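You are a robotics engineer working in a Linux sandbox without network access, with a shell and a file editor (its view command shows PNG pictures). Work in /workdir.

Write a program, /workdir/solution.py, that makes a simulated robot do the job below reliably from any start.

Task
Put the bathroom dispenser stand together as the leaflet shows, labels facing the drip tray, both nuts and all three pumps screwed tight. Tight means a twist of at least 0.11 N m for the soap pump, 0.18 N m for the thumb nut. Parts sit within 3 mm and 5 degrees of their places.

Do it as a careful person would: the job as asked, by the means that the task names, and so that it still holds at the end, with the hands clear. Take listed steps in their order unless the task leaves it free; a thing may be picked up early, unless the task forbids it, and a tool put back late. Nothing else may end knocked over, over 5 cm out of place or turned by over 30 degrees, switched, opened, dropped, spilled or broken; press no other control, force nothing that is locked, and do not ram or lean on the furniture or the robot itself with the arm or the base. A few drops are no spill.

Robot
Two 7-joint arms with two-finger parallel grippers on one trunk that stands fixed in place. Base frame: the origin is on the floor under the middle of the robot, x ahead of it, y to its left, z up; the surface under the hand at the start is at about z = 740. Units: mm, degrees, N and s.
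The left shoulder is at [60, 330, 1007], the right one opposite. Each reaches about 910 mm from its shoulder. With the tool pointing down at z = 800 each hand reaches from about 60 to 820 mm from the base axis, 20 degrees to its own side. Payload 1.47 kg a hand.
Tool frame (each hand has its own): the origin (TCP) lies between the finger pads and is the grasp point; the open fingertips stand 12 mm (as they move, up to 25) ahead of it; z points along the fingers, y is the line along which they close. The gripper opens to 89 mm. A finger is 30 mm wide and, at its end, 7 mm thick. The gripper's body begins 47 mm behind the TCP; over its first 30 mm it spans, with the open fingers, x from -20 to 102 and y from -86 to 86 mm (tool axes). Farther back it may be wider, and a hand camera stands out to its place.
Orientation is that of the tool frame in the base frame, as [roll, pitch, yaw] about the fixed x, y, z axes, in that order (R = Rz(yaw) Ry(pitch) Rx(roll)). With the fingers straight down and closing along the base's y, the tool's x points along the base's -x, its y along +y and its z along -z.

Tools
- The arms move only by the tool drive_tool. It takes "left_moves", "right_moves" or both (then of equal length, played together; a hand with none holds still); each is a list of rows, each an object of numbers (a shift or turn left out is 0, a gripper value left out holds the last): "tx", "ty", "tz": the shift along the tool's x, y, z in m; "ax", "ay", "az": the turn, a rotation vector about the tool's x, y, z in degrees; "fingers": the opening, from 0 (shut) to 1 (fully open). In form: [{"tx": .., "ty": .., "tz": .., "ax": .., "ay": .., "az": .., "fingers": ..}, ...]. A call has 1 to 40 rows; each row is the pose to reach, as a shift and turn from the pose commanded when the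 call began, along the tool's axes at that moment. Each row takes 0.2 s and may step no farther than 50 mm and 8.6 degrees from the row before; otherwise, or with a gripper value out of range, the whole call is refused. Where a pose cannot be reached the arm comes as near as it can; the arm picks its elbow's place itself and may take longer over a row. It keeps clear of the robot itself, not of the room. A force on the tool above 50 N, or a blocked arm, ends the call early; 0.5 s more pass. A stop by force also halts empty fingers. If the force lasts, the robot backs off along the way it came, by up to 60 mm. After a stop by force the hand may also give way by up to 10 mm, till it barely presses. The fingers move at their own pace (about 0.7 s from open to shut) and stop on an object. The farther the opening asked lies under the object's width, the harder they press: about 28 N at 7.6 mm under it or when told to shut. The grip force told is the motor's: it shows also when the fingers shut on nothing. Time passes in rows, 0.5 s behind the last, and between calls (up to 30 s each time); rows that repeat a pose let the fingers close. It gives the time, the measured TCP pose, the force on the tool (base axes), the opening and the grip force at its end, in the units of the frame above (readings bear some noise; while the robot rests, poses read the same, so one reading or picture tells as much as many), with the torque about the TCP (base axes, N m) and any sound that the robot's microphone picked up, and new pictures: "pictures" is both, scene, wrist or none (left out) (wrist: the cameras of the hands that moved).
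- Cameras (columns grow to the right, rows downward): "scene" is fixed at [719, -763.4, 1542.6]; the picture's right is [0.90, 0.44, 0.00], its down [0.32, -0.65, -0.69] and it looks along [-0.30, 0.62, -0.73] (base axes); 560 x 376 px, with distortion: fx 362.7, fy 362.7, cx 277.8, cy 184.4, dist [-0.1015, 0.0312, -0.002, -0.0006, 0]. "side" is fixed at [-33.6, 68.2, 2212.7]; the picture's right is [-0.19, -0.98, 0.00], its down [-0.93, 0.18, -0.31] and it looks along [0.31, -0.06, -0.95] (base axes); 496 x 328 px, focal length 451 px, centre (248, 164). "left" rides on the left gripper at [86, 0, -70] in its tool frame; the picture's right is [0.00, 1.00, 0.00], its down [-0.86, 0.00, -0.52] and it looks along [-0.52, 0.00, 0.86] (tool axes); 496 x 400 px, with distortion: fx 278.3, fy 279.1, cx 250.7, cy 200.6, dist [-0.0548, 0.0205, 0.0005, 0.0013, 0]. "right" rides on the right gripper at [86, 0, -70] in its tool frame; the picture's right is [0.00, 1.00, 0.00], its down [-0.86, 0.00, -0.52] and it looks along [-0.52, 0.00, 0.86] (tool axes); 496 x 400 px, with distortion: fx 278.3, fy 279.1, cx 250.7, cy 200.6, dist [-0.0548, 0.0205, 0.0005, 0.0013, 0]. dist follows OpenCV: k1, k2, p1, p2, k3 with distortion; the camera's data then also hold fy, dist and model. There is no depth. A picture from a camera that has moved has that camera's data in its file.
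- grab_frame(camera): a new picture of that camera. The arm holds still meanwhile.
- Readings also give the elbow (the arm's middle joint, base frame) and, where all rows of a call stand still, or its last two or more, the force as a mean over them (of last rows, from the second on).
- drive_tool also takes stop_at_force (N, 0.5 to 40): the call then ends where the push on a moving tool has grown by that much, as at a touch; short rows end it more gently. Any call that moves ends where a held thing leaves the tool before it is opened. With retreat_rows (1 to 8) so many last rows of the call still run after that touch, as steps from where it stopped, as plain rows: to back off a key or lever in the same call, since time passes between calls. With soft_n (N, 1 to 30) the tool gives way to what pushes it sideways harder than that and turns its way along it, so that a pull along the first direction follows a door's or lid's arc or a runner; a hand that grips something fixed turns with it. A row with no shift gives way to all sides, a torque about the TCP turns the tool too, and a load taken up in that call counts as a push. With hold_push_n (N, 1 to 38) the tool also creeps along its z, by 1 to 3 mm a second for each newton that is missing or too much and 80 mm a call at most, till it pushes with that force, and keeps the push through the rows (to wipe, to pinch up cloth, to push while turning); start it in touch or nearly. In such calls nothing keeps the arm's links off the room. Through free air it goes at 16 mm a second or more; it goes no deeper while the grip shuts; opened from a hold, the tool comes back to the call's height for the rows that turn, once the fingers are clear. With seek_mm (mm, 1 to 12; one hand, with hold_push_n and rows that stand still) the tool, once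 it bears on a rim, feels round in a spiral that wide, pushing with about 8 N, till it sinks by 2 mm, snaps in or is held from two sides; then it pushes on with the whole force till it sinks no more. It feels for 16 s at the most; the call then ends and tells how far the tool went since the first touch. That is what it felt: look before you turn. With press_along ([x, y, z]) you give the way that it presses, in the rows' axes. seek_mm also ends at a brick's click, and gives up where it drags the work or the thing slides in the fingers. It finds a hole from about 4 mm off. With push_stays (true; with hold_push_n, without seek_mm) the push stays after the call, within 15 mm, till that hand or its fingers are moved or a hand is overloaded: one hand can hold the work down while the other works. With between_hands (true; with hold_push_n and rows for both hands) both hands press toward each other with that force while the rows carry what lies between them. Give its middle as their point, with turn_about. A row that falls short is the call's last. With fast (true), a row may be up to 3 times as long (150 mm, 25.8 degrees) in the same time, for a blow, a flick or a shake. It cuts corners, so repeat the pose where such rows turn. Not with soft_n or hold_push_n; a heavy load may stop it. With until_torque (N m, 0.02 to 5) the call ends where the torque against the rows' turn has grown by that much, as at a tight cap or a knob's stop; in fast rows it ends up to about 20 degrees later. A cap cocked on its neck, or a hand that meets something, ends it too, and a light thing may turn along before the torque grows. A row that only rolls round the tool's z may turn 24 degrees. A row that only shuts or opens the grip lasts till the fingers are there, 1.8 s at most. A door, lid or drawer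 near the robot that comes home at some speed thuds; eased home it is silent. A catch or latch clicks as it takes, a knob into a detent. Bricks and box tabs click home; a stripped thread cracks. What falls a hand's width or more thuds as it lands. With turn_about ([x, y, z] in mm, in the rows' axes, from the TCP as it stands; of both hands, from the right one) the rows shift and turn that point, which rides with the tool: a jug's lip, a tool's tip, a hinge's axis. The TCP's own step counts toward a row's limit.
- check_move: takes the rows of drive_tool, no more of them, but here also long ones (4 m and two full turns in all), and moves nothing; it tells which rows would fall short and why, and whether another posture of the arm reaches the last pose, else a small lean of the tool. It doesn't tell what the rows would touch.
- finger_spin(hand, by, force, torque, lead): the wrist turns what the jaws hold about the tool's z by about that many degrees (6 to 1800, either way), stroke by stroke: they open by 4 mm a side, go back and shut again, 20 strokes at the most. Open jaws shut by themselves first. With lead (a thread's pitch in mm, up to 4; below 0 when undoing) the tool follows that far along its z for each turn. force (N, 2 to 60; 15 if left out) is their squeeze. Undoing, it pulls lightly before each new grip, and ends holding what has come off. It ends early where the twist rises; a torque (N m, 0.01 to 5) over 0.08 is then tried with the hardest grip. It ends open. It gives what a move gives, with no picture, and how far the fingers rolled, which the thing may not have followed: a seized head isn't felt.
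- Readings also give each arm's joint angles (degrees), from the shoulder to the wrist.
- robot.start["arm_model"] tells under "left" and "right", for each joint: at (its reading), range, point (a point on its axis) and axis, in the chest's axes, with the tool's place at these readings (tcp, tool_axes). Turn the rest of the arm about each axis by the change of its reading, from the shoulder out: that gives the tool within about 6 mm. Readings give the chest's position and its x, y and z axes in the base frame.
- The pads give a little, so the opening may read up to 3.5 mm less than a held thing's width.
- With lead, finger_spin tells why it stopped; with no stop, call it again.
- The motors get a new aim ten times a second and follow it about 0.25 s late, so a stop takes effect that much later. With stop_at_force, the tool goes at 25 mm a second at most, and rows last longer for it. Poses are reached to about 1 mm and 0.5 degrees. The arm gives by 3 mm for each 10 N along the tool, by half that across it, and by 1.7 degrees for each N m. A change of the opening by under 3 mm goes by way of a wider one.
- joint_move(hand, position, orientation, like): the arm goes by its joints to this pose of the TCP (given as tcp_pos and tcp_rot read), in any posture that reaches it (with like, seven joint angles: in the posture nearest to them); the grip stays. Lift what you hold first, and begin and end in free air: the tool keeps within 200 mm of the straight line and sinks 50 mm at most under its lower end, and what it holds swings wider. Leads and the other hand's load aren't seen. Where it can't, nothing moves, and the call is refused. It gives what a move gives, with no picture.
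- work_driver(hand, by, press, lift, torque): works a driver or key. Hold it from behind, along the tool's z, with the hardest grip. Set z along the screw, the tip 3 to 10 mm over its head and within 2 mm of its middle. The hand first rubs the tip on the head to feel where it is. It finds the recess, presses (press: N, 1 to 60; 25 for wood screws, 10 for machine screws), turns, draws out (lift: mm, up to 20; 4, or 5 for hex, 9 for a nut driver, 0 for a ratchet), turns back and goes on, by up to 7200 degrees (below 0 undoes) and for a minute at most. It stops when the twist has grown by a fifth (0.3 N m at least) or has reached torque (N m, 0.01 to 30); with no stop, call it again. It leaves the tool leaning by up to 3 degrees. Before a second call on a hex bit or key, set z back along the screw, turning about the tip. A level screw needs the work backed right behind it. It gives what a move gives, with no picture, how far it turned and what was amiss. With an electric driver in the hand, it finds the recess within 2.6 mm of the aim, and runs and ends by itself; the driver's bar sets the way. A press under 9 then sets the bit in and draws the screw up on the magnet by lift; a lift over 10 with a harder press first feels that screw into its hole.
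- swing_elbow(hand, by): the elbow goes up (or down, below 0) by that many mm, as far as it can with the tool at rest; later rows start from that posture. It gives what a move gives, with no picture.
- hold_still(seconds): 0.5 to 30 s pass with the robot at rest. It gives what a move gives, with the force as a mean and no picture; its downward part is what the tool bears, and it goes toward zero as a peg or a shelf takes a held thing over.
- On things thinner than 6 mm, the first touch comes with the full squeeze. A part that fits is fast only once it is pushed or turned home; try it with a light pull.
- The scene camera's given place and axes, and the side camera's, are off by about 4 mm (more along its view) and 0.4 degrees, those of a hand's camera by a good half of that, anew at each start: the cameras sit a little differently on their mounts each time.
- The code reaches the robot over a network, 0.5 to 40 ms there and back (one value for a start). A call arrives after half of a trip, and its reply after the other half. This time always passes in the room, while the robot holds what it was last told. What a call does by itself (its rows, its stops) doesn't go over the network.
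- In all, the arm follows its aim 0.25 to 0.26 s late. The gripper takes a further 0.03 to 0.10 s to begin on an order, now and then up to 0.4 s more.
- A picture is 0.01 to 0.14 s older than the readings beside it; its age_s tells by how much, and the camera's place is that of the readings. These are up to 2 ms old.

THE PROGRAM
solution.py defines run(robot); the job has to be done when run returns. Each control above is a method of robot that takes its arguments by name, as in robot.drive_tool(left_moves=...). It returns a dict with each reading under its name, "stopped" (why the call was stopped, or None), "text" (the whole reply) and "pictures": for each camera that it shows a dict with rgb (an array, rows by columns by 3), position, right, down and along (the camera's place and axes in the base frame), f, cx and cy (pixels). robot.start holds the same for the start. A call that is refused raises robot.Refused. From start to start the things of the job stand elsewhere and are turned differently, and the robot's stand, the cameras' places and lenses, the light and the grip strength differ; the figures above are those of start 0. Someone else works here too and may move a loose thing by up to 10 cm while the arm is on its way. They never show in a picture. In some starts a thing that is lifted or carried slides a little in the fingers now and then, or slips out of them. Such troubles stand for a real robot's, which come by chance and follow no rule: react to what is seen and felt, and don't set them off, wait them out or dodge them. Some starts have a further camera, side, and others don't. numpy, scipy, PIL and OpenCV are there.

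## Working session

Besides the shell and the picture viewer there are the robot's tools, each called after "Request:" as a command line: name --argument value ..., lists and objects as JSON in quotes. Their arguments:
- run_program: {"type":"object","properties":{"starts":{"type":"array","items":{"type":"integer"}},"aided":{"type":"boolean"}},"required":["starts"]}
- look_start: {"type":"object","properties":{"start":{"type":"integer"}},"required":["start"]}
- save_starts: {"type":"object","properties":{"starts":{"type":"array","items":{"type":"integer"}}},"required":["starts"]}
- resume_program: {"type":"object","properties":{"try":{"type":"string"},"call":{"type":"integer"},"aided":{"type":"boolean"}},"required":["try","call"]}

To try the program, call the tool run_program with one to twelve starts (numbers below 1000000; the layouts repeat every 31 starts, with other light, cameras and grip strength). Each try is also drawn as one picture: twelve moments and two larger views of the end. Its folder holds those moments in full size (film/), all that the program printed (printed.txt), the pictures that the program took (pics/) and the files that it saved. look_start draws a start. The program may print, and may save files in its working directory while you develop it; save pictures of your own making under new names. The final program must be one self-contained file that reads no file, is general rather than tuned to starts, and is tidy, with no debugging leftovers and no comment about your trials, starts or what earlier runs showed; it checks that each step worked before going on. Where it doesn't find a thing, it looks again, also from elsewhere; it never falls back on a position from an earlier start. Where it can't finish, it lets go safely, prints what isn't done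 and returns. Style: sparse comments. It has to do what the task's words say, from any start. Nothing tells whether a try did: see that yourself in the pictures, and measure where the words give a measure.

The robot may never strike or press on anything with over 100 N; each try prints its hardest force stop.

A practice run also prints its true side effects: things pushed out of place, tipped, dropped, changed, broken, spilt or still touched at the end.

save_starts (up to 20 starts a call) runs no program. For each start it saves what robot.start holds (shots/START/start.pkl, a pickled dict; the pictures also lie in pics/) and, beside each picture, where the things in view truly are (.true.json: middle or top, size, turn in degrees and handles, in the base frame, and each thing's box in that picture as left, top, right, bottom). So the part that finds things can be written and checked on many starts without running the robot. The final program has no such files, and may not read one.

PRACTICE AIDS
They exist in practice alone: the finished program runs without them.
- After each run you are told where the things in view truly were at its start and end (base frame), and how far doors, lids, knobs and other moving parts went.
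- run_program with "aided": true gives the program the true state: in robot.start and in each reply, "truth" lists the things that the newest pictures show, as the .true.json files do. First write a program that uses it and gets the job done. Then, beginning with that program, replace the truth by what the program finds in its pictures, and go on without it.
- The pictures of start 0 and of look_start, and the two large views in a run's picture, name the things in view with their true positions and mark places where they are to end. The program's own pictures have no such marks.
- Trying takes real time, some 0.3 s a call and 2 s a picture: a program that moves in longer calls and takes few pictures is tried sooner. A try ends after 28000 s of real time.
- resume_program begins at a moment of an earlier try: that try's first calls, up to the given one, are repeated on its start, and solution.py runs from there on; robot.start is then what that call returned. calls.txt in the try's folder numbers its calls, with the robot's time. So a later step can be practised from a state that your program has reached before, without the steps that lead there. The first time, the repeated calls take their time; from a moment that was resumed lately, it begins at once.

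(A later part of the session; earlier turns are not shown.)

```bash
cd /workdir; cat src/p6_cell.py
```

```text
# ---------------------------------------------------------------- moving about and finding things

SURVEY = ((440, 130), (700, 130), (700, 430), (440, 440))
WHOLE_TABLE = ((230, 1000), (-720, 720))


class Cell:
    """The arms, and what is known of the things. A thing without a pose has not been found."""

    def __init__(self, robot):
        state = dict(robot.start)
        self.arms = [Arm(robot, state, side) for side in ("right", "left")]
        self.busy, self.surveyed, self.holder_home = None, False, None
        self.stand, self.tray, self.bar, self.holder = Stand(), Tray(), Bar(), Holder()
        self.bottles = [Bottle("shampoo", "green"), Bottle("conditioner", "cream"), Bottle("body wash", "brown")]
        self.nuts, self.pumps = [Nut() for _ in POSTS], [Pump() for _ in SOCKETS]
        self.parts = [self.bar, self.tray, *self.bottles, *self.pumps, *self.nuts]
        self.leaflet, self.rest = Leaflet(), Rest()
        self.things = [self.leaflet, self.holder, self.rest, self.stand, *self.parts]
        self.area = np.array([(440.0, 800.0), (-450.0, 450.0)])

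    @property
    def held(self):
        return self.busy and self.busy.held

    @property
    def floor(self):
        """The height that the hands keep above, for the sake of tall things that have not been found."""
        return TABLE + BOTTLE_TOP * any(thing.pose is None for thing in (self.stand, *self.bottles))

    def known(self, *but):
        return [thing for thing in self.things if thing.pose is not None and thing not in but]

    def parking(self, arm):
        return arm.chain.solve(upright(300, 560 * arm.outward, 180 + 40 * arm.outward, 1150) @ DOWN)[0]

    def park(self):
        if self.busy:
            arm = self.busy
            self.go(arm, self.parking(arm), 0)
            self.busy = None
            if np.abs(arm.joints - self.parking(arm)).max() > 40:
                arm.jump(self.parking(arm))

    def go(self, arm, joints, opening=None):
        """Brings one arm to a posture, with the other out of its way."""
        if self.busy is not arm:
            self.park()
            self.busy = arm
        things = self.known(arm.held)
        if opening is not None and hand_gap(arm.pose, opening, things) > 5:
            arm.asked = opening
        for _ in range(3):
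            arm.raise_elbow()
            way = route(arm, joints, things, self.floor)
            if way is None:
                arm.slide(25 * (UP - arm.pose[:3, 2]), stop_at_force=4)
                continue
            stopped = arm.travel(*way)
            if stopped != FELL_SHORT:
                break
        if way is None:
            raise Trouble(f"the {arm.side} arm has no free way")
        if stopped:
            raise Trouble(f"the {arm.side} arm was stopped on its way")
        if opening not in (None, arm.asked):
            arm.grip(opening)

    def look(self):
        return self.busy.look(self.area[0, 0])

    def look_at(self, point, distance, ways, arms=None, but=None):
        """A view of the point from the handiest of these directions."""
        if not len(ways):
            return None
        options, things = [], self.known()
        poses = np.vstack([camera_poses(point, distance * part, ways) for part in (1, 1.25)])
        eyes = placed(poses, CAMERA[None, :3, 3])[:, 0]
        marks = point + 15 * np.r_[circle(6), [UP]]
        hidden = [np.any([marks[:, 2] < 0] + [t.hides(eye, marks) for t in things if t is not but], 0) for eye in eyes]
        cramped = hand_gap(poses, 0, things, table=self.floor) < 22
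        costs = 6 * np.mean(hidden, 1) + norm(eyes - point) / distance * 3 + 99 * cramped
        for arm in arms or self.arms:
            joints = arm.chain.solve(poses)
            total = costs + strain(joints) + 2 * way_length(joints, arm.joints) + 2 * (arm is not self.busy)
            options += [(cost, arm, posture) for cost, posture in zip(total, joints) if cost < 99]
        for _, arm, joints in sorted(options, key=lambda option: option[0])[:12]:
            if route(arm, joints, things, self.floor) is not None:
                self.go(arm, joints, 0)
                return self.look()
        return None

    def look_round(self, point, distance, count, ways, views=(), **choices):
        """Views of the point from several of these directions, as far as they can be had."""
        views = list(views)
        while len(views) < count:
            for view in views:
                ways = ways[unit(ways[:, :2]) @ unit((view.eye - point)[:2]) < 0.4]
            view = self.look_at(point, distance, ways, **choices)
            if view is None:
                break
            views.append(view)
        return views

    def survey(self):
        views, camera = [], frame(aimed(-UP, (0, -1, 0)))
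        for arm in self.arms:
            for x, y in SURVEY:
                joints = arm.chain.solve(shift(x, y * arm.outward, TABLE + 425) @ camera @ inverse(CAMERA))[0]
                self.go(arm, joints, 0)
                views.append(self.look())
        return views

    def spot(self, thing, views, region, finder=search, part=1.0):
        """Searches the views for a thing; gives how sure the find is, from 1 on for good, or 0 if below this part."""
        sureness = finder(thing, views, self.known(thing, *thing.riders), region) / thing.sure if views else 0
        thing.pose, thing.views = (thing.pose, list(views)) if sureness > part else (None, [])
        thing.label_found = False
        return sureness * (sureness > part)

    def around(self, point, reach, beyond):
        """The region about a point, as far as it is on the table."""
        limits = self.area + [-beyond, beyond]
        return np.clip(point[:2, None] + [-reach, reach], limits[:, :1], limits[:, 1:])

    def inspect(self, thing, point, reach):
        """Searches round a point from several sides, and again round a find that is doubtful or far from it."""
        for distance in (270, 220):
            point, thing.pose = np.r_[self.around(point, 0, 60)[:, 0], min(point[2], TABLE + 60)], None
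            views = self.look_round(point, distance, 4, directions(75, 55))
            sureness = self.spot(thing, views, self.around(point, reach, 110), search_fallen if thing.loose else search, 0.6)
            if not sureness or sureness > 1 and norm((thing.middle - point)[:2]) < 90:
                break
            point, reach = thing.middle, 60
        if sureness < 1:
            thing.pose = None
        return sureness >= 1

    def hunt(self, thing, anywhere=True):
        """Looks for a thing: where it was last, over the whole table, then round whatever could hide it."""
        thing.lose()
        last, thing.lost_at = thing.lost_at, None
        if last is not None and self.inspect(thing, last, 200):
            return
        if anywhere and self.spot(thing, self.survey(), WHOLE_TABLE, part=0.7) and self.inspect(thing, thing.middle, 60):
            return
        for cover in [self.holder, self.stand, *self.pumps, self.tray, self.bar]:
            if cover.pose is not None and cover is not thing and not cover.fitted:
                spot = np.r_[cover.middle[:2], TABLE + 30]
                views = self.look_round(spot, 260, 4, directions(60, 45), but=cover)
                region = self.around(spot, 60 + norm(cover.bounds.half), 50)
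                for some in (views, *itertools.combinations(views, 2)):
                    if self.spot(thing, some, region) and not (thing.loose and unsteadiness(thing, self.known(thing)) > 0.8):
                        return
                if thing.loose and self.spot(thing, views, region, search_fallen):
                    return
        raise Trouble(f"the {thing.name} is nowhere to be seen")

    def confirm(self, thing, view):
        """Refines a thing's pose with a new view; False if that doesn't show it there."""
        before, things = thing.pose, self.known()
        earlier = [v for v in thing.views if v.sees(thing.corners, ()).any()][-4:] if not thing.flat else []
        settle(thing, earlier + [view], things)
        if support(thing, [view], things) < 0.7 * thing.sure:
            thing.pose = before
            return False
        thing.views = thing.views[-8:] + [view]
        if norm(rotation_between(before, thing.pose)) > 25:
            thing.label_found = False
        return True

    def check(self, thing, view):
        """Makes sure of a thing and its loose neighbours, if need be from elsewhere; False if one had to be looked for."""
        near = [other for other in self.known(thing) if (other.loose and not other.fitted or other is self.holder)
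                and other.distance(thing.corners).min() < 70 and view.sees(other.corners, self.known(other)).mean() > 0.7]
        doubted = [other for other in (thing, *near) if not self.confirm(other, view)]
        lost = [other for other in doubted if not self.confirm(
            other, self.look_round(other.middle, 230, 2, directions(70, 55, 40), [view], but=other)[-1])]
        for other in lost:
            self.hunt(other)
        return not lost

    def check_stand(self, view):
        """A single view can't place the stand well, but it can tell that the stand has been moved."""
        pose, things = self.stand.pose, self.known()
        fit(self.stand, [view], things, freedom((1.5, 1.5, 0), (0, 0, 0.5)), (2, 1))
        shares = edge_shares(self.stand, [view], things)
        self.stand.pose = pose
        if (shares.sum() + 15) / (len(shares) + 30) < 0.26:
            raise Trouble("the stand is not where it was")

    def measure_stand(self):
        """Places the stand anew, and gives the views of it."""
        stand = self.stand
        for _ in range(3):
            if stand.pose is None:
                self.hunt(stand)
            before, views = stand.pose, self.look_round(stand.middle - 35 * UP, 250, 4, directions(70, 50), but=stand)
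            if views and fit(stand, views, self.known(), FLAT, (8, 4, 2, 1.2, 0.8)) > 0.36:
                return views
            if not self.spot(stand, views, self.around(before[:3, 3], 150, 50)):
                stand.lose(before[:3, 3])
        raise Trouble("the stand doesn't show well")

    def read_label(self, bottle):
        ways = directions(55, 40)
        for _ in range(5):
            faces = find_label(bottle, self.known())
            if bottle.label_found:
                return
            view = self.look_at(bottle.middle, 230, ways[np.max(ways @ faces.T, 1) > 0.45], but=bottle)
            if view is None:
                return
            ways = ways[ways @ unit(view.eye - bottle.middle) < 0.97]
            if bottle.fitted:
                bottle.views.append(view)
            else:
                self.check(bottle, view)

    def get_bearings(self):
        """Finds the things, and the errors in the mounts of the hand cameras."""
        self.park()
        for arm in self.arms:
            arm.jump(self.parking(arm))
        views = self.survey()
        self.spot(self.leaflet, views, ((600, 1000), WHOLE_TABLE[1]))
        for thing in (self.holder, self.bar, self.tray, self.stand, *self.bottles):
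            self.spot(thing, views, WHOLE_TABLE)
        if self.bar.pose is not None and self.bar.pose[2, 3] > TABLE + 5:
            self.rest.pose = self.bar.pose @ shift(z=TABLE - self.bar.pose[2, 3])
        if self.stand.pose is None:
            self.hunt(self.stand)
        calibrate(self.known(self.leaflet, self.rest), views, self.known(), views[::len(SURVEY)])
        for thing in self.pumps + self.nuts:
            self.spot(thing, views, WHOLE_TABLE)
        self.area = np.transpose([f(np.vstack([t.corners for t in self.known(self.leaflet)])[:, :2], 0)
                                  for f in (np.min, np.max)])
        close = [view for arm in self.arms[::-1]
                 for view in self.look_round(self.stand.middle - 35 * UP, 240, 3, directions(70, 50), arms=[arm], but=self.stand)]
        flat = [t for t in self.known(self.leaflet, self.rest) if not isinstance(t, Pump)]
        calibrate(flat, views + close, self.known(), close, (4, 2, 1.2, 0.8, 0.8))
        for thing in self.known():
            thing.views += close
        self.surveyed, self.holder_home = True, None if self.holder.pose is None else self.holder.middle
        for thing in self.parts:
            if thing.pose is None:
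                with contextlib.suppress(Trouble):
                    self.hunt(thing, anywhere=False)
```

```bash
cd /workdir; cat src/p7_job.py
```

```text
# ---------------------------------------------------------------- the job

PUMP_RESTING, NUT_RESTING, SCREWING_HEIGHT = BOTTLE_TOP - 68.4, STUD_TOP - 2.5, TABLE + POST_TOP + 39
TOUCH, STROKE = {"stop_at_force": 6}, 145

# The width in the grip, the opening and lift between strokes, the twists needed and aimed at, and the most turning.
Thread = collections.namedtuple("Thread", "width opening lift needed aim most")
NUT_THREAD, PUMP_THREAD = Thread(26.3, 38, 0, 0.18, 0.28, 3600), Thread(31.6, 46, 46, 0.11, 0.21, 1500)


class Job(Cell):
    def __init__(self, robot):
        super().__init__(robot)
        stand, self.taken_from = self.stand, None
        any_way = np.array([turn(z=yaw) for yaw in range(0, 360, 15)])
        self.tray.target = Target(shift(0, TRAY_ROW, PLATE) @ any_way[::12], stand, (16, 11), 8)
        self.bar.target = Target(shift(0, ROW, POST_TOP) @ any_way[::12], stand, (25, 22, 19), 4)
        for bottle, x in zip(self.bottles, SOCKETS):
            bottle.target = Target([shift(x, ROW, PLATE)], stand, (25, 22), 3)
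        self.studs = [Target(shift(x, ROW, NUT_RESTING) @ any_way[::2], stand, (6, 4), 2.5, 9.5, from_above=True)
                      for x in POSTS]
        self.necks = [Target(shift(z=PUMP_RESTING) @ any_way, bottle, (73, 10, 7), 3, 5.6) for bottle in self.bottles]

    def take(self, thing, pick):
        arm, goal, width = pick.arm, thing.pose @ pick.grasp.pose, pick.grasp.width
        start = shift(*pick.approach) @ goal
        if norm((start - arm.aim)[:3, 3]) > 3 or norm(rotation_between(arm.aim, start)) > 2:
            arm.line(start)
        stopped = arm.line(shift(*5 * unit(pick.approach)) @ goal, **TOUCH) or arm.line_up(goal, 1, 1.5, **TOUCH)
        blocked = stopped and norm((arm.pose - goal)[:3, 3]) > 5
        if blocked or abs(arm.grip(0) - width) > 4.5:
            arm.grip(width + pick.margins.gap)
            arm.line(start)
            thing.lose()
            raise Trouble(f"the fingers {'did not get to' if blocked else 'missed'} the {thing.name}")
        arm.held, self.taken_from = thing, thing.pose
        thing.views, thing.screwed, thing.hard_to_take = [], 0, False
        thing.attach(arm)
        if arm.slide(pick.lift, stop_at_force=14) or abs(arm.opening - width) > 4.5:
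            arm.line(goal, **TOUCH)
            self.let_go(self.taken_from, width + pick.margins.gap, pick.approach)
            thing.lose()
            raise Trouble(f"the {thing.name} did not come up with the hand")

    def let_go(self, pose, opening, retreat):
        arm = self.busy
        arm.held.attach(None)
        arm.held.pose, arm.held = pose, None
        arm.grip(opening)
        arm.slide(retreat)

    def in_hand(self, grasp, view):
        """Finds how the held thing sits in the fingers, in which it may have sunk or tilted; False if it doesn't show."""
        thing, tool, things = self.held, self.busy.pose, self.known()
        basis, sink = freedom((5, 0.15, 4), (0.3, 5, 0.3), tool[:3, :3]), -tool[2, :3] * [1, 0, 1]
        results = []
        for tilts in ((0,), (-12, 12, -25, 25)):
            for far, tilt in itertools.product((0, 8, 16, 26, 36, 46), tilts):
                thing.local = shift(*far * sink) @ turn(y=tilt) @ inverse(grasp.pose)
                if thing.bounds.distance(inverse(thing.local)[:3, 3] + 15 * thing.local[2, :3]) < 12:
                    score = fit(thing, [view], things, basis, (6, 3, 1.5, 1))
                    moved = norm((thing.local - inverse(grasp.pose))[:3, 3])
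                    results.append((score - 0.05 * ramp(moved, 3, 12), thing.local))
            score, thing.local = max(results, key=lambda result: result[0], default=(0, None))
            if score > 0.45:
                break
        if score < 0.22:
            thing.local = inverse(grasp.pose)
        return score >= 0.22

    def lower(self, goal, gates, slack, feel):
        """Lowers the hand till what it holds touches; False if that isn't at the height of the goal."""
        arm = self.busy
        for height in gates:
            gate = shift(z=height) @ goal
            touched = arm.line(gate, **TOUCH) or arm.line_up(gate, **TOUCH)
            if touched:
                break
        else:
            touched = arm.slide(((goal - arm.pose)[2, 3] - 7) * UP, step=4, **TOUCH)
        if feel and (arm.pose - goal)[2, 3] > slack:
            arm.drive([np.zeros(6)] * 2, hold_push_n=9, seek_mm=4, press_along=(-arm.pose[2, :3]).tolist())
        return bool(touched) and (arm.pose - goal)[2, 3] < slack

    def put(self, thing, grasp, place):
        arm, target = self.busy, place.target
        self.go(arm, place.joints)
        for attempt in range(4):
            if target.base and abs(arm.opening - grasp.width) > 4.5:
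                raise Trouble(f"the {thing.name} slid in the fingers")
            view = self.look()
            if not self.in_hand(grasp, view) and target.base:
                raise Trouble(f"the {thing.name} doesn't show in the hand")
            if target.base:
                self.check_stand(view)
            goal = target.poses[place.index] @ inverse(thing.local)
            hover = shift(z=target.hover) @ goal
            if norm((hover - arm.aim)[:3, 3]) > 3 or norm(rotation_between(arm.aim, hover)) > 1:
                arm.line(hover, step=8)
            if self.lower(goal, target.gates, target.slack, attempt > 0) or target.base is None:
                self.let_go(target.poses[place.index], max(grasp.width, arm.opening) + RELEASE.gap, place.retreat)
                return
            arm.line(hover)
        raise Trouble(f"the {thing.name} does not go home")

    def carry(self, thing, plan):
        """Takes a thing after a fresh look at it, and sets it down; gives its target, or None if there is no plan."""
        seen_from = None
        for _ in range(6):
            move = plan()
            if move is None:
                return None
            pick, place = move
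            self.go(pick.arm, pick.joints, pick.grasp.width + pick.margins.gap)
            if seen_from is not None and norm((pick.arm.pose - seen_from)[:3, 3]) < 60:
                break
            planned, seen_from = thing.pose, pick.arm.pose
            if not self.check(thing, self.look()):
                seen_from = None
            elif all(norm((new - old)[:3, 3]) < 12 and norm(rotation_between(old, new)) < 12
                     for old, new in ((planned, thing.pose), (seen_from, pick.arm.pose))):
                pick = plan_pick(pick.arm, thing, pick.grasp, self.known(thing), [pick.lift], pick.margins)
                if pick:
                    break
        else:
            raise Trouble(f"the {thing.name} does not stay where it is seen")
        self.take(thing, pick)
        self.put(thing, pick.grasp, place)
        if place.target.base is None:
            self.check(thing, self.look())
        return place.target

    def spots(self, thing, target=None, keep_clear=()):
        """Places on the table for a thing, if possible in easy reach of the arm that is nearest to its target."""
        def liked(spots):
            reaches = norm(spots[:, :2] - shoulders[:, None])
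            onward = reaches[np.argmin(norm(target.poses[0, :2, 3] - shoulders))] if target else 0
            return (2 * ramp(np.abs(reaches.min(0) - 460), 80, 220) + ramp(reaches.max(0), 600, 800)
                    + 4 * ramp(onward, 580, 720) + norm((spots - thing.middle)[:, :2]) / 400)

        shoulders = np.array([arm.chain.shoulder[:2] for arm in self.arms])
        return free_spots(thing, self.known(thing) + list(keep_clear), self.area, liked)

    def plan_step(self, thing, target, things, keep_clear, margins):
        """A move to the target, or else to a place on the table, if possible one that leads on to the target."""
        def leads_on(pose):
            return plan_move(self.arms, thing.placed_at(pose), target, things) is not None

        if isinstance(thing, Bottle) and target and not thing.label_found:
            self.read_label(thing)
            target = target if thing.label_found else None
        move = target and plan_move(self.arms, thing, target, things, margins)
        if move is None:
            spots = self.spots(thing, target, keep_clear)
            move = target and plan_move(self.arms, thing, spots, things, margins, leads_on)
            move = move or plan_move(self.arms, thing, spots, things, margins)
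        return move

    def shove_holder(self, thing):
        """Slides the pump holder a little way off a thing; False if that doesn't help."""
        holder = self.holder
        pick = holder.pose is not None and plan_shove(self.arms, holder, self.holder_home, thing, self.known(holder, thing))
        if pick:
            opening, goal = pick.grasp.width + pick.margins.gap, shift(*pick.lift[:2]) @ holder.pose
            self.go(pick.arm, pick.joints, opening)
            self.take(holder, pick)
            self.let_go(goal, opening, pick.approach)
            self.check(holder, self.look())
        return bool(pick)

    def nudge(self, thing):
        """Drags a thing into the open with the fingertips on its top; False if there is no way to."""
        plan = plan_nudge(self.arms, thing, self.known(thing))
        if plan:
            arm, tool, pull = plan
            self.go(arm, arm.chain.solve(shift(z=65) @ tool)[0], 0)
            arm.slide(-72 * UP, stop_at_force=3)
            parts = np.r_[np.zeros(6), np.linspace(0, 1, int(norm(pull) / 4) + 2)]
            arm.follow(shifted(arm.aim, np.outer(parts, pull)), hold_push_n=5, press_along=(-arm.pose[2, :3]).tolist())
            arm.slide(60 * UP)
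            thing.lose(thing.middle + pull)
        return bool(plan)

    def bring(self, thing, target=None, keep_clear=(), waiting=()):
        """Brings a thing to the target, or just out of the way; what hinders that is set aside first."""
        def plan(goal, *without):
            return self.plan_step(thing, goal, self.known(thing, *without), keep_clear, margins)

        margins = ROOMY
        for _ in range(8):
            if thing.pose is None:
                self.hunt(thing)
            reached = self.carry(thing, lambda: plan(target))
            if reached:
                if target in (None, reached):
                    return
                margins = ROOMY
                continue
            skin = apply(thing.pose, thing.skin(10))
            near = [t for t in self.known(thing, *waiting) if t.loose and not t.fitted and t.distance(skin).min() < 120]
            if near and plan(None, *near):
                hindrance = min(near, key=lambda t: (plan(None, t) is None, t.distance(skin).min()))
                self.bring(hindrance, None, keep_clear, (*waiting, thing))
            elif margins is ROOMY:
                margins = NARROW
            elif can_take(self.arms, thing, self.known(thing)) or not (self.shove_holder(thing) or self.nudge(thing)):
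                break
        thing.lose()
        thing.hard_to_take = True
        raise Trouble(f"the {thing.name} cannot be taken")

    def set_aside(self):
        """Puts what the hand holds on the table, or else back where it was."""
        arm, thing = self.busy, self.held
        self.in_hand(Grasp(inverse(thing.local), arm.opening, 0), self.look())
        grasp, things = Grasp(inverse(thing.local), max(arm.opening, thing.holds[0][2]), 0), self.known(thing)
        for target in (self.spots(thing), Target([self.taken_from])):
            for _, index in pairings([(arm, grasp, arm.joints, 0)], target, things):
                place = plan_place(arm, thing, grasp, target, index, things)
                if place:
                    return self.put(thing, grasp, place)
        raise Trouble(f"the {thing.name} cannot be set down")

    def review(self):
        """Measures the stand, and drops from it the parts that aren't held down and no longer show in their seats."""
        views = self.measure_stand()
        unlocked = [self.bar] if self.bar.fitted else self.bottles
        for part in [self.tray] + unlocked * (not any(nut.fitted for nut in self.nuts)):
            if part.fitted:
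                seat = part.pose
                if not in_seat(part, views, self.known()):
                    part.lose()
                else:
                    part.pose = seat

    def recover(self):
        """After a step went wrong: empties the hand, and finds the stand and the parts that are lost."""
        arm, thing = self.busy, self.held
        if thing and arm.empty:
            self.let_go(None, 0, max(0, TABLE + 170 - arm.pose[2, 3]) * UP)
            thing.lose(arm.pose[:3, 3])
        elif thing:
            self.set_aside()
        if self.surveyed:
            self.review()
        for thing in (self.holder, *self.parts):
            if thing.pose is None and thing.lost_at is not None:
                with contextlib.suppress(Trouble):
                    self.hunt(thing)

    def finish(self):
        """Leaves the hands empty and clear."""
        with contextlib.suppress(Trouble):
            if self.held and not self.busy.empty:
                self.set_aside()
        with contextlib.suppress(Trouble):
            if self.held and not self.busy.empty:
                self.busy.slide(-300 * UP, **TOUCH)
        with contextlib.suppress(Trouble):
            if self.held:
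                self.let_go(None, self.busy.opening + ROOMY.gap, -70 * self.busy.pose[:3, 2] + 30 * UP)
            self.park()

    def clear_stand(self, *but):
        for part in self.known(self.stand, *but):
            stray = part.loose and not part.fitted and part.pose is not None and not part.seated
            if stray and part.distance(apply(self.stand.pose, self.stand.skin(5))).min() < 6:
                self.bring(part)

    def draw_stand_near(self):
        """Slides the stand by an empty socket till an upright hand reaches every screw."""
        stand = self.stand
        for _ in range(8):
            if spare_reach(self.arms, stand.pose) > 0 or any(bottle.fitted for bottle in self.bottles):
                return
            self.clear_stand()
            plan = plan_drag(self.arms, stand, self.known(stand, *stand.riders), self.area)
            if plan is None:
                break
            arm, tool, pull, poses, hindrances = plan
            if hindrances:
                self.bring(hindrances[0], None, [Stand(pose) for pose in poses[::2]])
                continue
            self.go(arm, arm.chain.solve(shift(z=70) @ tool)[0], 0)
            self.check_stand(self.look())
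            if arm.line(shift(z=26) @ tool, **TOUCH) or arm.line_up(shift(z=26) @ tool, 1.5, 2, **TOUCH):
                raise Trouble("the fingers did not get into the socket")
            arm.line(tool, **TOUCH)
            way = unit(pull)
            arm.slide(20 * way - 2 * UP, step=6)
            arm.slide(pull - 2 * UP, step=9)
            done = np.clip(((arm.pose - tool)[:3, 3] @ way - 10) / norm(pull), 0, 1)
            arm.slide(-17 * way + 4 * UP, step=6)
            arm.slide(70 * UP)
            stand.pose = blend(poses[0], poses[-1], done)
            self.measure_stand()
            if done < 0.3:
                raise Trouble("the stand did not slide")
        raise Trouble("the stand cannot be brought within reach")

    def make_sure(self, part, fault, views=()):
        """Looks from two sides whether a part is in its seat."""
        part.views = self.look_round(part.middle, 220, 2, directions(55, 40), views or [self.look()], but=part)
        if not in_seat(part, part.views, self.known()):
            part.lose()
            raise Trouble(f"the {part.name} {fault}")

    def fix(self, part):
        part.pose = upright(*part.pose[:2, 3], yaw_of(part.pose), part.target.poses[0, 2, 3] - part.target.sink)
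        part.attach(self.stand)

    def install(self, part):
        """Brings a part to its place on the stand, unless it is there."""
        if part.fitted:
            return
        if not part.seated:
            self.clear_stand(part)
            self.bring(part, part.target)
            self.make_sure(part, "does not sit in its place")
        self.fix(part)
        if isinstance(part, Bottle):
            part.label_found = False
            self.read_label(part)
            if not part.seated:
                part.attach(None)
                raise Trouble(f"the label of the {part.name} faces the wrong way")

    def hand_for(self, part):
        """The arm that turns a part from above, its postures over it by wrist angle, and its pose round it unwound."""
        centre = upright(*part.pose[:2, 3], 180, SCREWING_HEIGHT) @ DOWN
        postures = {arm: arm.chain.solve(shift(z=50) @ centre, spare=2)[0] for arm in self.arms}
        arm = min(self.arms, key=lambda arm: strain(postures[arm]) + (arm is not self.busy))
        if np.isnan(postures[arm]).any():
            raise Trouble(f"the {part.name} is out of reach")
        sense = np.sign(arm.chain.axes[6] @ arm.chain.tool[:3, 2])
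        return arm, lambda wound: np.r_[postures[arm][:6], sense * wound], centre @ turn(z=-sense * postures[arm][6])

    def grip_on_thread(self, part, thread, goal):
        arm = self.busy
        from_above = (arm.aim - goal)[2, 3] > 10
        blocked = from_above and arm.line(shift(z=4) @ goal, **TOUCH) or arm.line_up(goal, 1, 1.5, **TOUCH)
        if blocked or abs(arm.grip(0) - thread.width) > 4.5:
            arm.grip(thread.opening)
            arm.slide(60 * UP)
            raise Trouble(f"the fingers did not get round the {part.name}")

    def turn_loose(self, pump, angle):
        """Lifts a pump off the start of its thread, and sets it on again, turned by up to this angle."""
        arm, posture, centre = self.hand_for(pump)
        spout = signed_angle(centre[:3, 0], pump.pose[:3, 1], -UP)
        starts = [start for start in spout + np.array([-180, 0, 180]) if 60 - STROKE < start < STROKE]
        start = min(starts, key=lambda start: abs(start + angle))
        end = np.clip(start + angle, -STROKE, STROKE)
        self.go(arm, posture(start), PUMP_THREAD.opening)
        self.grip_on_thread(pump, PUMP_THREAD, centre @ turn(z=start))
        for wound, pull in ((start - 25, 5), (start - 50, 2), (start - 75, 2)):
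            arm.slide(pull * UP)
            arm.roll(-25, step=9)
            if not arm.slide(8 * UP, step=4, **TOUCH):
                arm.roll(end - wound)
                break
        else:
            end = wound
        self.lower(centre @ turn(z=end), (10,), 2.5, True)
        pump.pose = pump.pose @ turn(z=start - end)
        arm.grip(PUMP_THREAD.opening)
        arm.slide(60 * UP)

    def aim_spout(self, pump):
        """Points the spout at the tray before the pump is screwed on, for its thread takes whole turns."""
        for attempt in range(6):
            ways = directions(75, 55)
            behind = ways[unit(ways[:, :2]) @ pump.pose[:2, 1] > -0.45]
            views = self.look_round(apply(pump.pose, 85 * UP), 190, 2, behind, but=pump)
            self.make_sure(pump, "did not stay on its thread", views)
            off = signed_angle(pump.pose[:3, 1], self.stand.pose[:3, 1], -UP)
            if abs(off) < 2.5 + 0.5 * attempt:
                return
            self.turn_loose(pump, off)
        raise Trouble("the spout cannot be pointed at the tray")

    def tighten(self, arm, thread, twists):
        """Turns on in small steps, noting the twists, till they show the thread to be tight or the fingers slip."""
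        for _ in range(14):
            if arm.wound > 168:
                break
            arm.drive([(0, 0, 0, 0, 0, 3.5)] * 3)
            if norm(arm.reading("ft_force")[:2]) > 9 or abs(arm.opening - thread.width) > 4.5:
                return False
            twists.append(arm.reading("torque")[2])
            if len(twists) > 1 and np.mean(twists[-2:]) > thread.aim:
                return True
        return sum(twist > thread.needed + 0.035 for twist in twists) > 2

    def screw(self, part, thread):
        """Turns a part home from above, stroke by stroke. A spout is kept between the fingers."""
        arm, posture, centre = self.hand_for(part)
        spout, wound, tight, twists = signed_angle(centre[:3, 0], part.pose[:3, 1], -UP), None, False, []
        for _ in range(20):
            start = (spout + STROKE) % 180 - STROKE if thread.lift else -STROKE
            goal = centre @ turn(z=start)
            if wound is None:
                self.go(arm, posture(start), thread.opening)
            elif arm.line(shift(z=thread.lift) @ centre @ turn(z=wound)) or arm.roll(start - wound, until_torque=0.3):
                break
            self.grip_on_thread(part, thread, goal)
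            tight = arm.roll(STROKE - start, hold_push_n=4, until_torque=0.13) and self.tighten(arm, thread, twists)
            turned = (signed_angle(goal[:3, 0], arm.pose[:3, 0], -UP) + 15) % 360 - 15
            wound, spout, part.pose = start + turned, spout + turned, part.pose @ turn(z=-turned)
            part.screwed += turned
            arm.grip(thread.opening)
            arm.aim = arm.pose
            if tight or part.screwed > thread.most:
                break
        if tight and thread.lift:
            # The bottle has turned along within its play, and is turned back to the middle of it.
            arm.grip(0)
            arm.roll(-3.5)
            arm.grip(thread.opening)
        arm.slide(60 * UP)
        if not tight:
            raise Trouble(f"the {part.name} did not get tight")

    def fasten(self, parts, target, thread):
        """Puts the handiest of these parts on its thread, unless one is there already, and screws it tight."""
        if any(part.fitted and part.target is target for part in parts):
            return
        free, axis = [part for part in parts if not part.fitted], target.poses[0, :3, 3]
        part = min(free, key=lambda part: (part.pose is None, part.hard_to_take, part.pose is None or norm(part.middle - axis)))
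        for other in free:
            other.target = target if other is part else None
        if not part.seated or part.screwed > thread.most:
            self.clear_stand(part)
            self.bring(part, target)
        down = part.pose[2, 3] < axis[2] - target.sink + 2
        try:
            if isinstance(part, Pump) and not part.screwed:
                self.aim_spout(part)
            elif not part.screwed:
                self.make_sure(part, "did not stay on its thread")
            self.screw(part, thread)
        except Trouble:
            part.lose()
            raise
        self.fix(part)
        if not down:
            self.make_sure(part, "is not all the way down")

    def assemble(self):
        """Does what is left to do, in the leaflet's order."""
        if not self.surveyed:
            self.get_bearings()
        self.draw_stand_near()
        for part in (self.tray, *self.bottles, self.bar):
            self.install(part)
        for stud in self.studs:
            self.fasten(self.nuts, stud, NUT_THREAD)
        for neck in self.necks:
            self.fasten(self.pumps, neck, PUMP_THREAD)
        self.review()
        if not self.tray.fitted:
            raise Trouble("the drip tray is no longer in its place")


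def run(robot):
    job, troubles = Job(robot), collections.Counter()
    while troubles.total() < 15 and max(troubles.values(), default=0) < 4:
        try:
            if troubles:
                job.recover()
            job.assemble()
            break
        except Trouble as trouble:
            print(trouble)
            troubles[str(trouble)] += 1
    job.finish()
    missing = [part.name for part in job.parts if not part.fitted]
    if missing:
        print("Not in place:", ", ".join(missing))
```

```bash
cd /workdir; cat src/x_debug.py src/x_stress.py tools/bd.sh tools/bs.sh tools/lg.sh tools/ed.py
```

```text
# ================================================================ development logging
import pickle, time, traceback, sys
np.set_printoptions(suppress=True,linewidth=200,precision=1)
_LOG=open('log.txt','w'); _D={'n':0,'job':None,'depth':0,'t':0,'truth':[], 'sum':[]}
def _log(*a): print(f"{_D['n']:4d} {_D['t']:6.1f}"+' '*(1+_D['depth']),*a,file=_LOG,flush=True)
_call=Arm.call
def _c(self,name,**k):
    _D['n']+=1
    try: o=_call(self,name,**k)
    except Trouble as e: _D['n']-=1; _log('REFUSED',e); raise
    _D['t']=o.get('time_s',_D['t'])
    if 'truth' in o and name=='grab_frame': _D['truth']=o['truth']
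    if name!='grab_frame':
        rows=k.get(self.side+'_moves',[]); opt={a:b for a,b in k.items() if not a.endswith('_moves') and a not in('position','orientation','like','hand')}
        extra=[l for l in o['text'].split('\n') if l and not l.startswith(('time_s','left_','right_','chest','left joints','right joints','truth'))]
        last=np.array([rows[-1][a]*m for a,m in zip(('tx','ty','tz','ax','ay','az'),[1e3]*3+[1]*3)]) if rows else ''
        _log(f"> {self.side[0]} {name[:5]}{len(rows)} {last} {opt or ''} @{self.pose[:3,3]} q{self.joints.round().astype(int)} F{self.reading('ft_force')} T{self.state[self.side+'_torque']} w{self.opening}",*extra)
    return o
Arm.call=_c
_look=Arm.look
def _l(self,*a):
    v=_look(self,*a); j=_D['job']; v.n=_D['n']; _log('look',self.side,v.eye)
    pickle.dump(dict(n=_D['n'],side=self.side,tool=self.pose,opening=self.opening,table_from=a[0],mount=self.mount.copy(),truth=_D['truth'],
        poses=[(t.name,t.pose,t.fitted) for t in j.things],held=j.held and j.things.index(j.held),lost=[i for i,t in enumerate(j.things) if t.pose is None],stack=[f.name for f in traceback.extract_stack() if f.name not in ('g','_l','_i')][-6:]),open('looks.pkl','ab'))
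    return v
Arm.look=_l
def _desc(t):
    if t.pose is None: return t.name+' None'
    s=f"{t.name} {t.middle} yaw{yaw_of(t.pose):.1f} tilt{angle_between(t.pose[:3,2],UP):.1f}"
    c=[u for u in _D['truth'] if t.name in u['name']]
    if c:
        u=min(c,key=lambda u:norm(u['centre']-t.middle)); s+=f" | true {u['centre']} {u['yaw']} {u['tilt']} err{t.middle-u['centre']}"
    return s
def _show(x):
    if isinstance(x,Thing): return _desc(x)
    if isinstance(x,Pick): return f"pick({x.arm.side} w{x.grasp.width} at{x.grasp.pose[:3,3]} z{x.grasp.pose[:3,2]} lift{x.lift})"
    if isinstance(x,Grasp): return f"grasp({x.pose[:3,3]} z{np.round(x.pose[:3,2],2).tolist()})"
    if isinstance(x,Place): return f"place({x.target.poses[x.index][:3,3]} base={x.target.base and x.target.base.name})"
    if isinstance(x,(bool,np.bool_,int,str)): return str(x)
    if isinstance(x,(float,np.floating)): return f'{x:.2f}'
    return ''
def _wrap(cls,name,enter=True):
    f=getattr(cls,name)
    def g(self,*a,**k):
        if enter: _log(name,*filter(None,map(_show,a)))
        _D['depth']+=1; t0=time.process_time()
        try: r=f(self,*a,**k)
        except Trouble as e: _D['depth']-=1; _log('!!',name,e); raise
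        _D['depth']-=1; t0=time.process_time()-t0
        _log('=',name,_show(r),*[_show(x) for x in (a[:1] if name!='in_hand' else [self.held]) if isinstance(x,Thing)],(self.held.local-inverse(a[0].pose))[:3,3] if name=='in_hand' else '',f'cpu{t0:.0f}' if t0>2 else ''); return r
    setattr(cls,name,g)
for _n in 'take put screw lower tighten hunt bring install fasten draw_stand_near read_label make_sure get_bearings measure_stand set_aside aim_spout inspect nudge shove_holder review recover'.split(): _wrap(Job,_n)
for _n in 'in_hand confirm spot plan_step check_stand'.split(): _wrap(Job,_n,False)
def _wf(name):
    f=globals()[name]
    def g(t,*a,**k):
        r=f(t,*a,**k); _D[name]=r
        if sys._getframe(1).f_code.co_name in('confirm','in_seat','make_sure','review','put','measure_stand'): _log('   ',name,_show(r),_desc(t) if name in('fit','best_fit','settle_upright') else '')
        return r
    globals()[name]=g
for _n in 'best_fit fit support settle_upright evidence in_seat'.split(): _wf(_n)
def _timed(name):
    f=getattr(Job,name)
    def g(self,*a):
        n,t=_D['n'],_D['t']
        try: return f(self,*a)
        finally:
            if _D['n']>n: _D['sum'].append(f"{name[0]}{n}:{_D['t']-t:.0f}")
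            if name=='get_bearings':
                for x in self.things: _log('known',_desc(x))
                _log('mounts',[np.round(r.mount,2).tolist() for r in self.arms],self.area.tolist())
    setattr(Job,name,g)
for _n in 'get_bearings draw_stand_near install fasten recover'.split(): _timed(_n)
_init=Job.__init__
def _ii(self,r): _init(self,r); _D['job']=self
Job.__init__=_ii
_run=run
def run(robot):
    t0=time.process_time()
    try: _run(robot)
    except Exception: traceback.print_exc(limit=-4); _log(traceback.format_exc())
    print(' '.join(_D['sum']),f"t{_D['t']:.0f} cpu{time.process_time()-t0:.0f}")

# ================================================================ stress: lets things fall
_S={'left':None,'rng':None,'count':collections.Counter()}
_take=Job.take
def _t(self,thing,pick):
    if _S['rng'] is None: _S['rng']=np.random.default_rng(int(abs(self.stand.pose[0,3])*1000))
    _S['left']=None; _take(self,thing,pick); r=_S['rng']
    if _S['count'][id(thing)]<2 and r.random()<DROP[type(thing).__name__]/(1+_S['count'][id(thing)]): _S['left']=r.uniform(0.5,11)
Job.take=_t
_send=Arm.send
def _s(self,twists,**o):
    if self.held and _S['left'] is not None and self.asked==0 and 'hold_push_n' not in o:
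        tw=np.array(twists,float); dur=max(.2*len(tw),norm(tw[-1,:3])/25*('stop_at_force' in o))
        if _S['left']<dur:
            k=int(_S['left']/dur*len(tw)); _S['left']=None; _S['count'][id(self.held)]+=1
            rows=[dict(zip(("tx","ty","tz","ax","ay","az"),(t/np.repeat([1000,1],3)).tolist()),fingers=0 if i<k else (self.opening+9)/OPEN) for i,t in enumerate(tw[:k+4])]
            self.call('drive_tool',**{f'{self.side}_moves':rows},**o); _log('DROP',self.held.name,self.pose[:3,3],f'{k}/{len(tw)}')
            _send(self,[np.zeros(6)]); return 'left'
        _S['left']-=dur+.6
    return _send(self,twists,**o)
Arm.send=_s
class _Enough(BaseException): pass
_fasten=Job.fasten
def _f(self,parts,target,thread):
    if STOP_AT=='nut' or STOP_AT=='pump' and thread.lift: raise _Enough
    _fasten(self,parts,target,thread)
Job.fasten=_f
_inst=Job.install
def _is(self,part):
    if STOP_AT==part.name: raise _Enough
    _inst(self,part)
Job.install=_is
_rec=Job.recover
def _r(self):
    if _D['t']>CAP: print('CAP'); raise _Enough
    _rec(self)
Job.recover=_r
_run2=run
def run(robot):
    try: _run2(robot)
    except _Enough: _D['job'].finish(); print(' '.join(_D['sum']),f"t{_D['t']:.0f}")
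#!/bin/bash
cd /workdir; cat src/p[0-9]*.py src/x_debug.py > solution.py; python3 -m py_compile solution.py
#!/bin/bash
# bs.sh STOP_AT CAP tray bottle bar nut pump
cd /workdir; (cat src/p[0-9]*.py src/x_debug.py; echo "STOP_AT,CAP,DROP='$1',$2,dict(Tray=$3,Bottle=$4,Bar=$5,Nut=$6,Pump=$7)"; cat src/x_stress.py) > solution.py; python3 -m py_compile solution.py
#!/bin/bash
# lg.sh run from to [grep -v pattern]
awk -v a=$2 -v b=$3 '$1>=a && $1<=b' /workdir/runs/$1*/log.txt | grep -v "known\|${4:-zzzz}" | sed -e 's/  */ /g; s/\[ /[/g; s/ \]/]/g; s/stopped in row \([0-9]*\) ([a-z]* hand): /STOP\1 /; s/; the commanded pose is now the measured one//; s/{.stop_at_force.: /{f/; s/drive/d/; s/ tilt0.0//; s/press_along[^]]*]//; s/-0\.\([] ]\)/0\1/g; s/\([0-9]\)\.\([] ]\)/\1\2/g; s/hold_push_n/hp/; s/until_torque/ut/; s/the force on the tool//' | cut -c1-${W:-210}
def sub(path, old, new, count=1):
    path='/workdir/'+path if not path.startswith('/') else path
    s=open(path).read()
    assert old in s, (path, old[:70])
    open(path,'w').write(s.replace(old,new,count))
def between(path, a, b, new):
    path='/workdir/'+path
    s=open(path).read(); i=s.index(a); j=s.index(b,i) if b else len(s)
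    open(path,'w').write(s[:i]+new+s[j:])
p1,p2,p3,p4,p5,p6,p7=['src/'+n+'.py' for n in 'p1_geometry p2_parts p3_fit p4_arm p5_room p6_cell p7_job'.split()]
```

```bash
cd /workdir; cat tools/near.py; cat tools/mock.py | head -80
```

```text
import sys,glob,re,pickle
exec(''.join(open(f).read() for f in sorted(glob.glob('/workdir/src/p[0-9]*.py'))))
np.set_printoptions(suppress=True,linewidth=200,precision=0)
s=pickle.load(open('/workdir/shots/17/start.pkl','rb'))
class R: pass
arms={a[0]:Arm(None,s,a) for a in ('right','left')}
rows=[]
for f in sorted(glob.glob('/workdir/runs/0[23]*/log.txt')):
    for l in open(f):
        m=re.search(r'^ *(\d+).*> ([lr]) .* q\[([^]]*)\]',l)
        if m: rows.append((f.split('/')[-2],int(m[1]),m[2],np.array(m[3].split(),float),'other arm' in l or 'itself' in l or 'trunk' in l))
out=[]
for k,a in arms.items():
    rr=[r for r in rows if r[2]==k]
    J=np.array([r[3] for r in rr]); L=a.chain.links(J)
    w=placed(L[:,5],a.chain.points[5:6])[:,0]; e=placed(L[:,3],a.chain.points[3:4])[:,0]; w7=placed(L[:,6],a.chain.points[6:7])[:,0]
    o=np.array([60,-330*a.outward])
    d=norm(w[:,:2]-o)
    for r,dd,ww,w2,ee in zip(rr,d,w,w7,e): out.append((dd,r[0],r[1],k,r[3],ww,w2,ee,r[4]))
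out.sort(key=lambda r:r[0]); seen=set()
for r in out:
    if (r[1],r[3],r[2]//30) in seen: continue
    seen.add((r[1],r[3],r[2]//30)); print(int(r[0]),*r[1:])
    if len(seen)>25: break
print([r for r in out if r[-1] and '41' in r[1] and '141' not in r[1]])
# kinematic mock: perception replaced by truth; usage: mock.py layouts...
exec(open('/workdir/tools/dev.py').read())
exec([l for l in open('/workdir/src/x_lab.py') if l.startswith('ARM_MODEL')][0])
import re,traceback,warnings; warnings.simplefilter('ignore')
VERB=os.environ.get('V')
def layout(n):
    T={}
    for f in glob.glob(f'/workdir/shots/{n}/pics/*.true.json'):
        for t in json.load(open(f))['things']: T[(t['name'],tuple(t['centre']))]=t
    for d in glob.glob(f'/workdir/runs/018_start{n}'):
        for t in truths(d):
            if t['name'] in('leaflet','pump holder'): T[(t['name'],tuple(t['centre']))]=t
    return list(T.values())
class Refused(Exception): pass
class FakeView:
    def __init__(s,p,m,tool,*a): s.eye=apply(tool,CAMERA[:3,3])
    def sees(s,p,b): return np.ones(len(p),bool)
class Robot:
    Refused=Refused
    def __init__(s):
        s.st={'chest axes':np.eye(3),'chest position':[0,0,1007],'arm_model':ARM_MODEL,'stopped':None,'pictures':{'left':0,'right':0}}
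        s.t=0;s.calls=0;s.pics=0;s.ch={};s.P={};s.turned=0;s.worst=(99,)
        for h in('left','right'):
            s.ch[h]=Chain(ARM_MODEL[h],shift(z=1007)); s.set(h,np.array(ARM_MODEL[h]['at'])); s.st[h+'_grip_width']=89; s.st[h+'_ft_force']=[0,0,0]; s.st[h+'_torque']=[0,0,.3]
        s.start=dict(s.st)
    def set(s,h,q,P=None):
        P=s.ch[h].forward(q[None])[0] if P is None else P; s.P[h]=P
        s.st.update({h+'_tcp_pos':P[:3,3].copy(),h+'_tcp_rot':Rotation.from_matrix(P[:3,:3]).as_euler('xyz',degrees=True),h+'_joint angles':q})
    def grab_frame(s,camera): s.pics+=1; s.t+=.3; return dict(s.st)
    def joint_move(s,hand,position,orientation,like): s.set(hand,np.array(like)); s.t+=4; return dict(s.st)
    def drive_tool(s,left_moves=None,right_moves=None,**o):
        h='left' if left_moves else 'right'; P0=prev=s.P[h]; s.calls+=1; s.t+=.5; s.st['stopped']=None
        for r in left_moves or right_moves:
            P=P0@shift(r['tx']*1e3,r['ty']*1e3,r['tz']*1e3)@turn(r['ax'],r['ay'],r['az']); d=inverse(prev)@P; a=rotation_between(np.eye(4),d)
            if norm(d[:3,3])>50 or norm(a)>(24 if norm(a[:2])+norm(d[:3,3])<1e-6 else 8.6): raise RuntimeError(f'row too long {d[:3,3]} {a}')
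            q=s.ch[h].solve(P,s.st[h+'_joint angles'],spare=0)[0]
            if np.isnan(q[0]) or np.abs(q-s.st[h+'_joint angles']).max()>30: print('   IK jump',q.round(),s.st[h+'_joint angles'].round()); q=s.st[h+'_joint angles'] if np.isnan(q[0]) else q
            s.t+=max(.2,norm(d[:3,3])/25*('stop_at_force' in o)); s.set(h,q,P); prev=P
            w=r['fingers']*89; w=max(w,s.width) if w==0 and s.st[h+'_grip_width']>0 and (len(left_moves or right_moves)==1 or s.shut) else w
            if abs(w-s.st[h+'_grip_width'])>1: s.t+=.8
            s.shut=r['fingers']==0 and w>0; s.st[h+'_grip_width']=w
            if o.get('stop_at_force')==6 and s.shut and s.lowering and r is (left_moves or right_moves)[-1] and len(left_moves or right_moves)>1 and norm(d[:3,3])<4.1 and (prev@d)[2,3]<prev[2,3]: s.st['stopped']='touch'
            if 'until_torque' in o and 'hold_push_n' in o:
                s.turned+=a[2]
                if s.turned>s.need: s.st['stopped']='tight'; break
        return dict(s.st)
    width=0;shut=False;lowering=True
View=FakeView
fit=best_fit=settle=support=in_seat=lambda *a,**k:.8
calibrate=lambda *a,**k:None
Cell.check_stand=lambda *a:None
spout_turns=lambda *a:[]
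Job.in_hand=lambda *a:True
def find_label(b,k):
    b.label_found=any(unit(v.eye-b.middle)@-b.pose[:3,1]>.3 for v in b.views) or len(b.views)>15; return -b.pose[None,:3,1]
def search(thing,*a,**k):
    thing.pose=thing.truth if thing.pose is None else thing.pose; return 0 if thing.pose is None else .8
search_fallen=search; Cell.spot.__defaults__=(search,1.0)
_lose=Thing.lose
def lose(t,where=None):
    if t.pose is not None: t.truth=t.pose if where is None else shift(*(where-t.middle))@t.pose
    _lose(t,where)
Thing.lose=lose
def wrap(cls,name,before):
    f=getattr(cls,name)
    def g(self,*a,**k): before(self,*a); return f(self,*a,**k)
    setattr(cls,name,g)
LOG=[]
def on_take(j,t,p): R.width=p.grasp.width; LOG.append(f"{t.name.split()[-1][:4]}:{p.arm.side[0]}{angle_between(-(t.pose@p.grasp.pose)[:3,2],UP):.0f}"+('' if p.grasp.cost<2.5 else f'w{p.grasp.width:.0f}')+('' if p.lift[2]==45 else 'x'))
def on_put(j,t,g,p): LOG[-1]+=('' if p.target.base else '*')+(f">{angle_between(-(p.target.poses[p.index]@g.pose)[:3,2],UP):.0f}" if isinstance(t,Pump) else '')
def on_screw(j,p,th): R.width=th.width; R.turned=0; R.need=715 if th.lift else 2300
wrap(Job,'aim_spout',lambda j,p: setattr(R,'width',31.6)); wrap(Job,'nudge',lambda j,t: LOG.append('nudge:'+t.name.split()[-1])); wrap(Job,'take',on_take); wrap(Job,'turn_loose',lambda j,p,a: setattr(R,'width',31.6)); wrap(Job,'put',on_put); wrap(Job,'screw',on_screw)
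def setup(job,n,rng):
    T=layout(n); by=lambda nm:[t for t in T if t['name'].startswith(nm)]
    for t in job.things: t.truth=None
    for t,nm in [(job.stand,'dispenser'),(job.tray,'drip'),(job.bar,'lock'),(job.holder,'pump holder')]+[(b,b.name) for b in job.bottles]:
        if by(nm): t.truth=tpose(by(nm)[0])
    for b in job.bottles:
        if b.truth is None: b.truth=upright(560,330,10)
    for t,u in zip(job.nuts,by('thumb')): t.truth=tpose(u)
```

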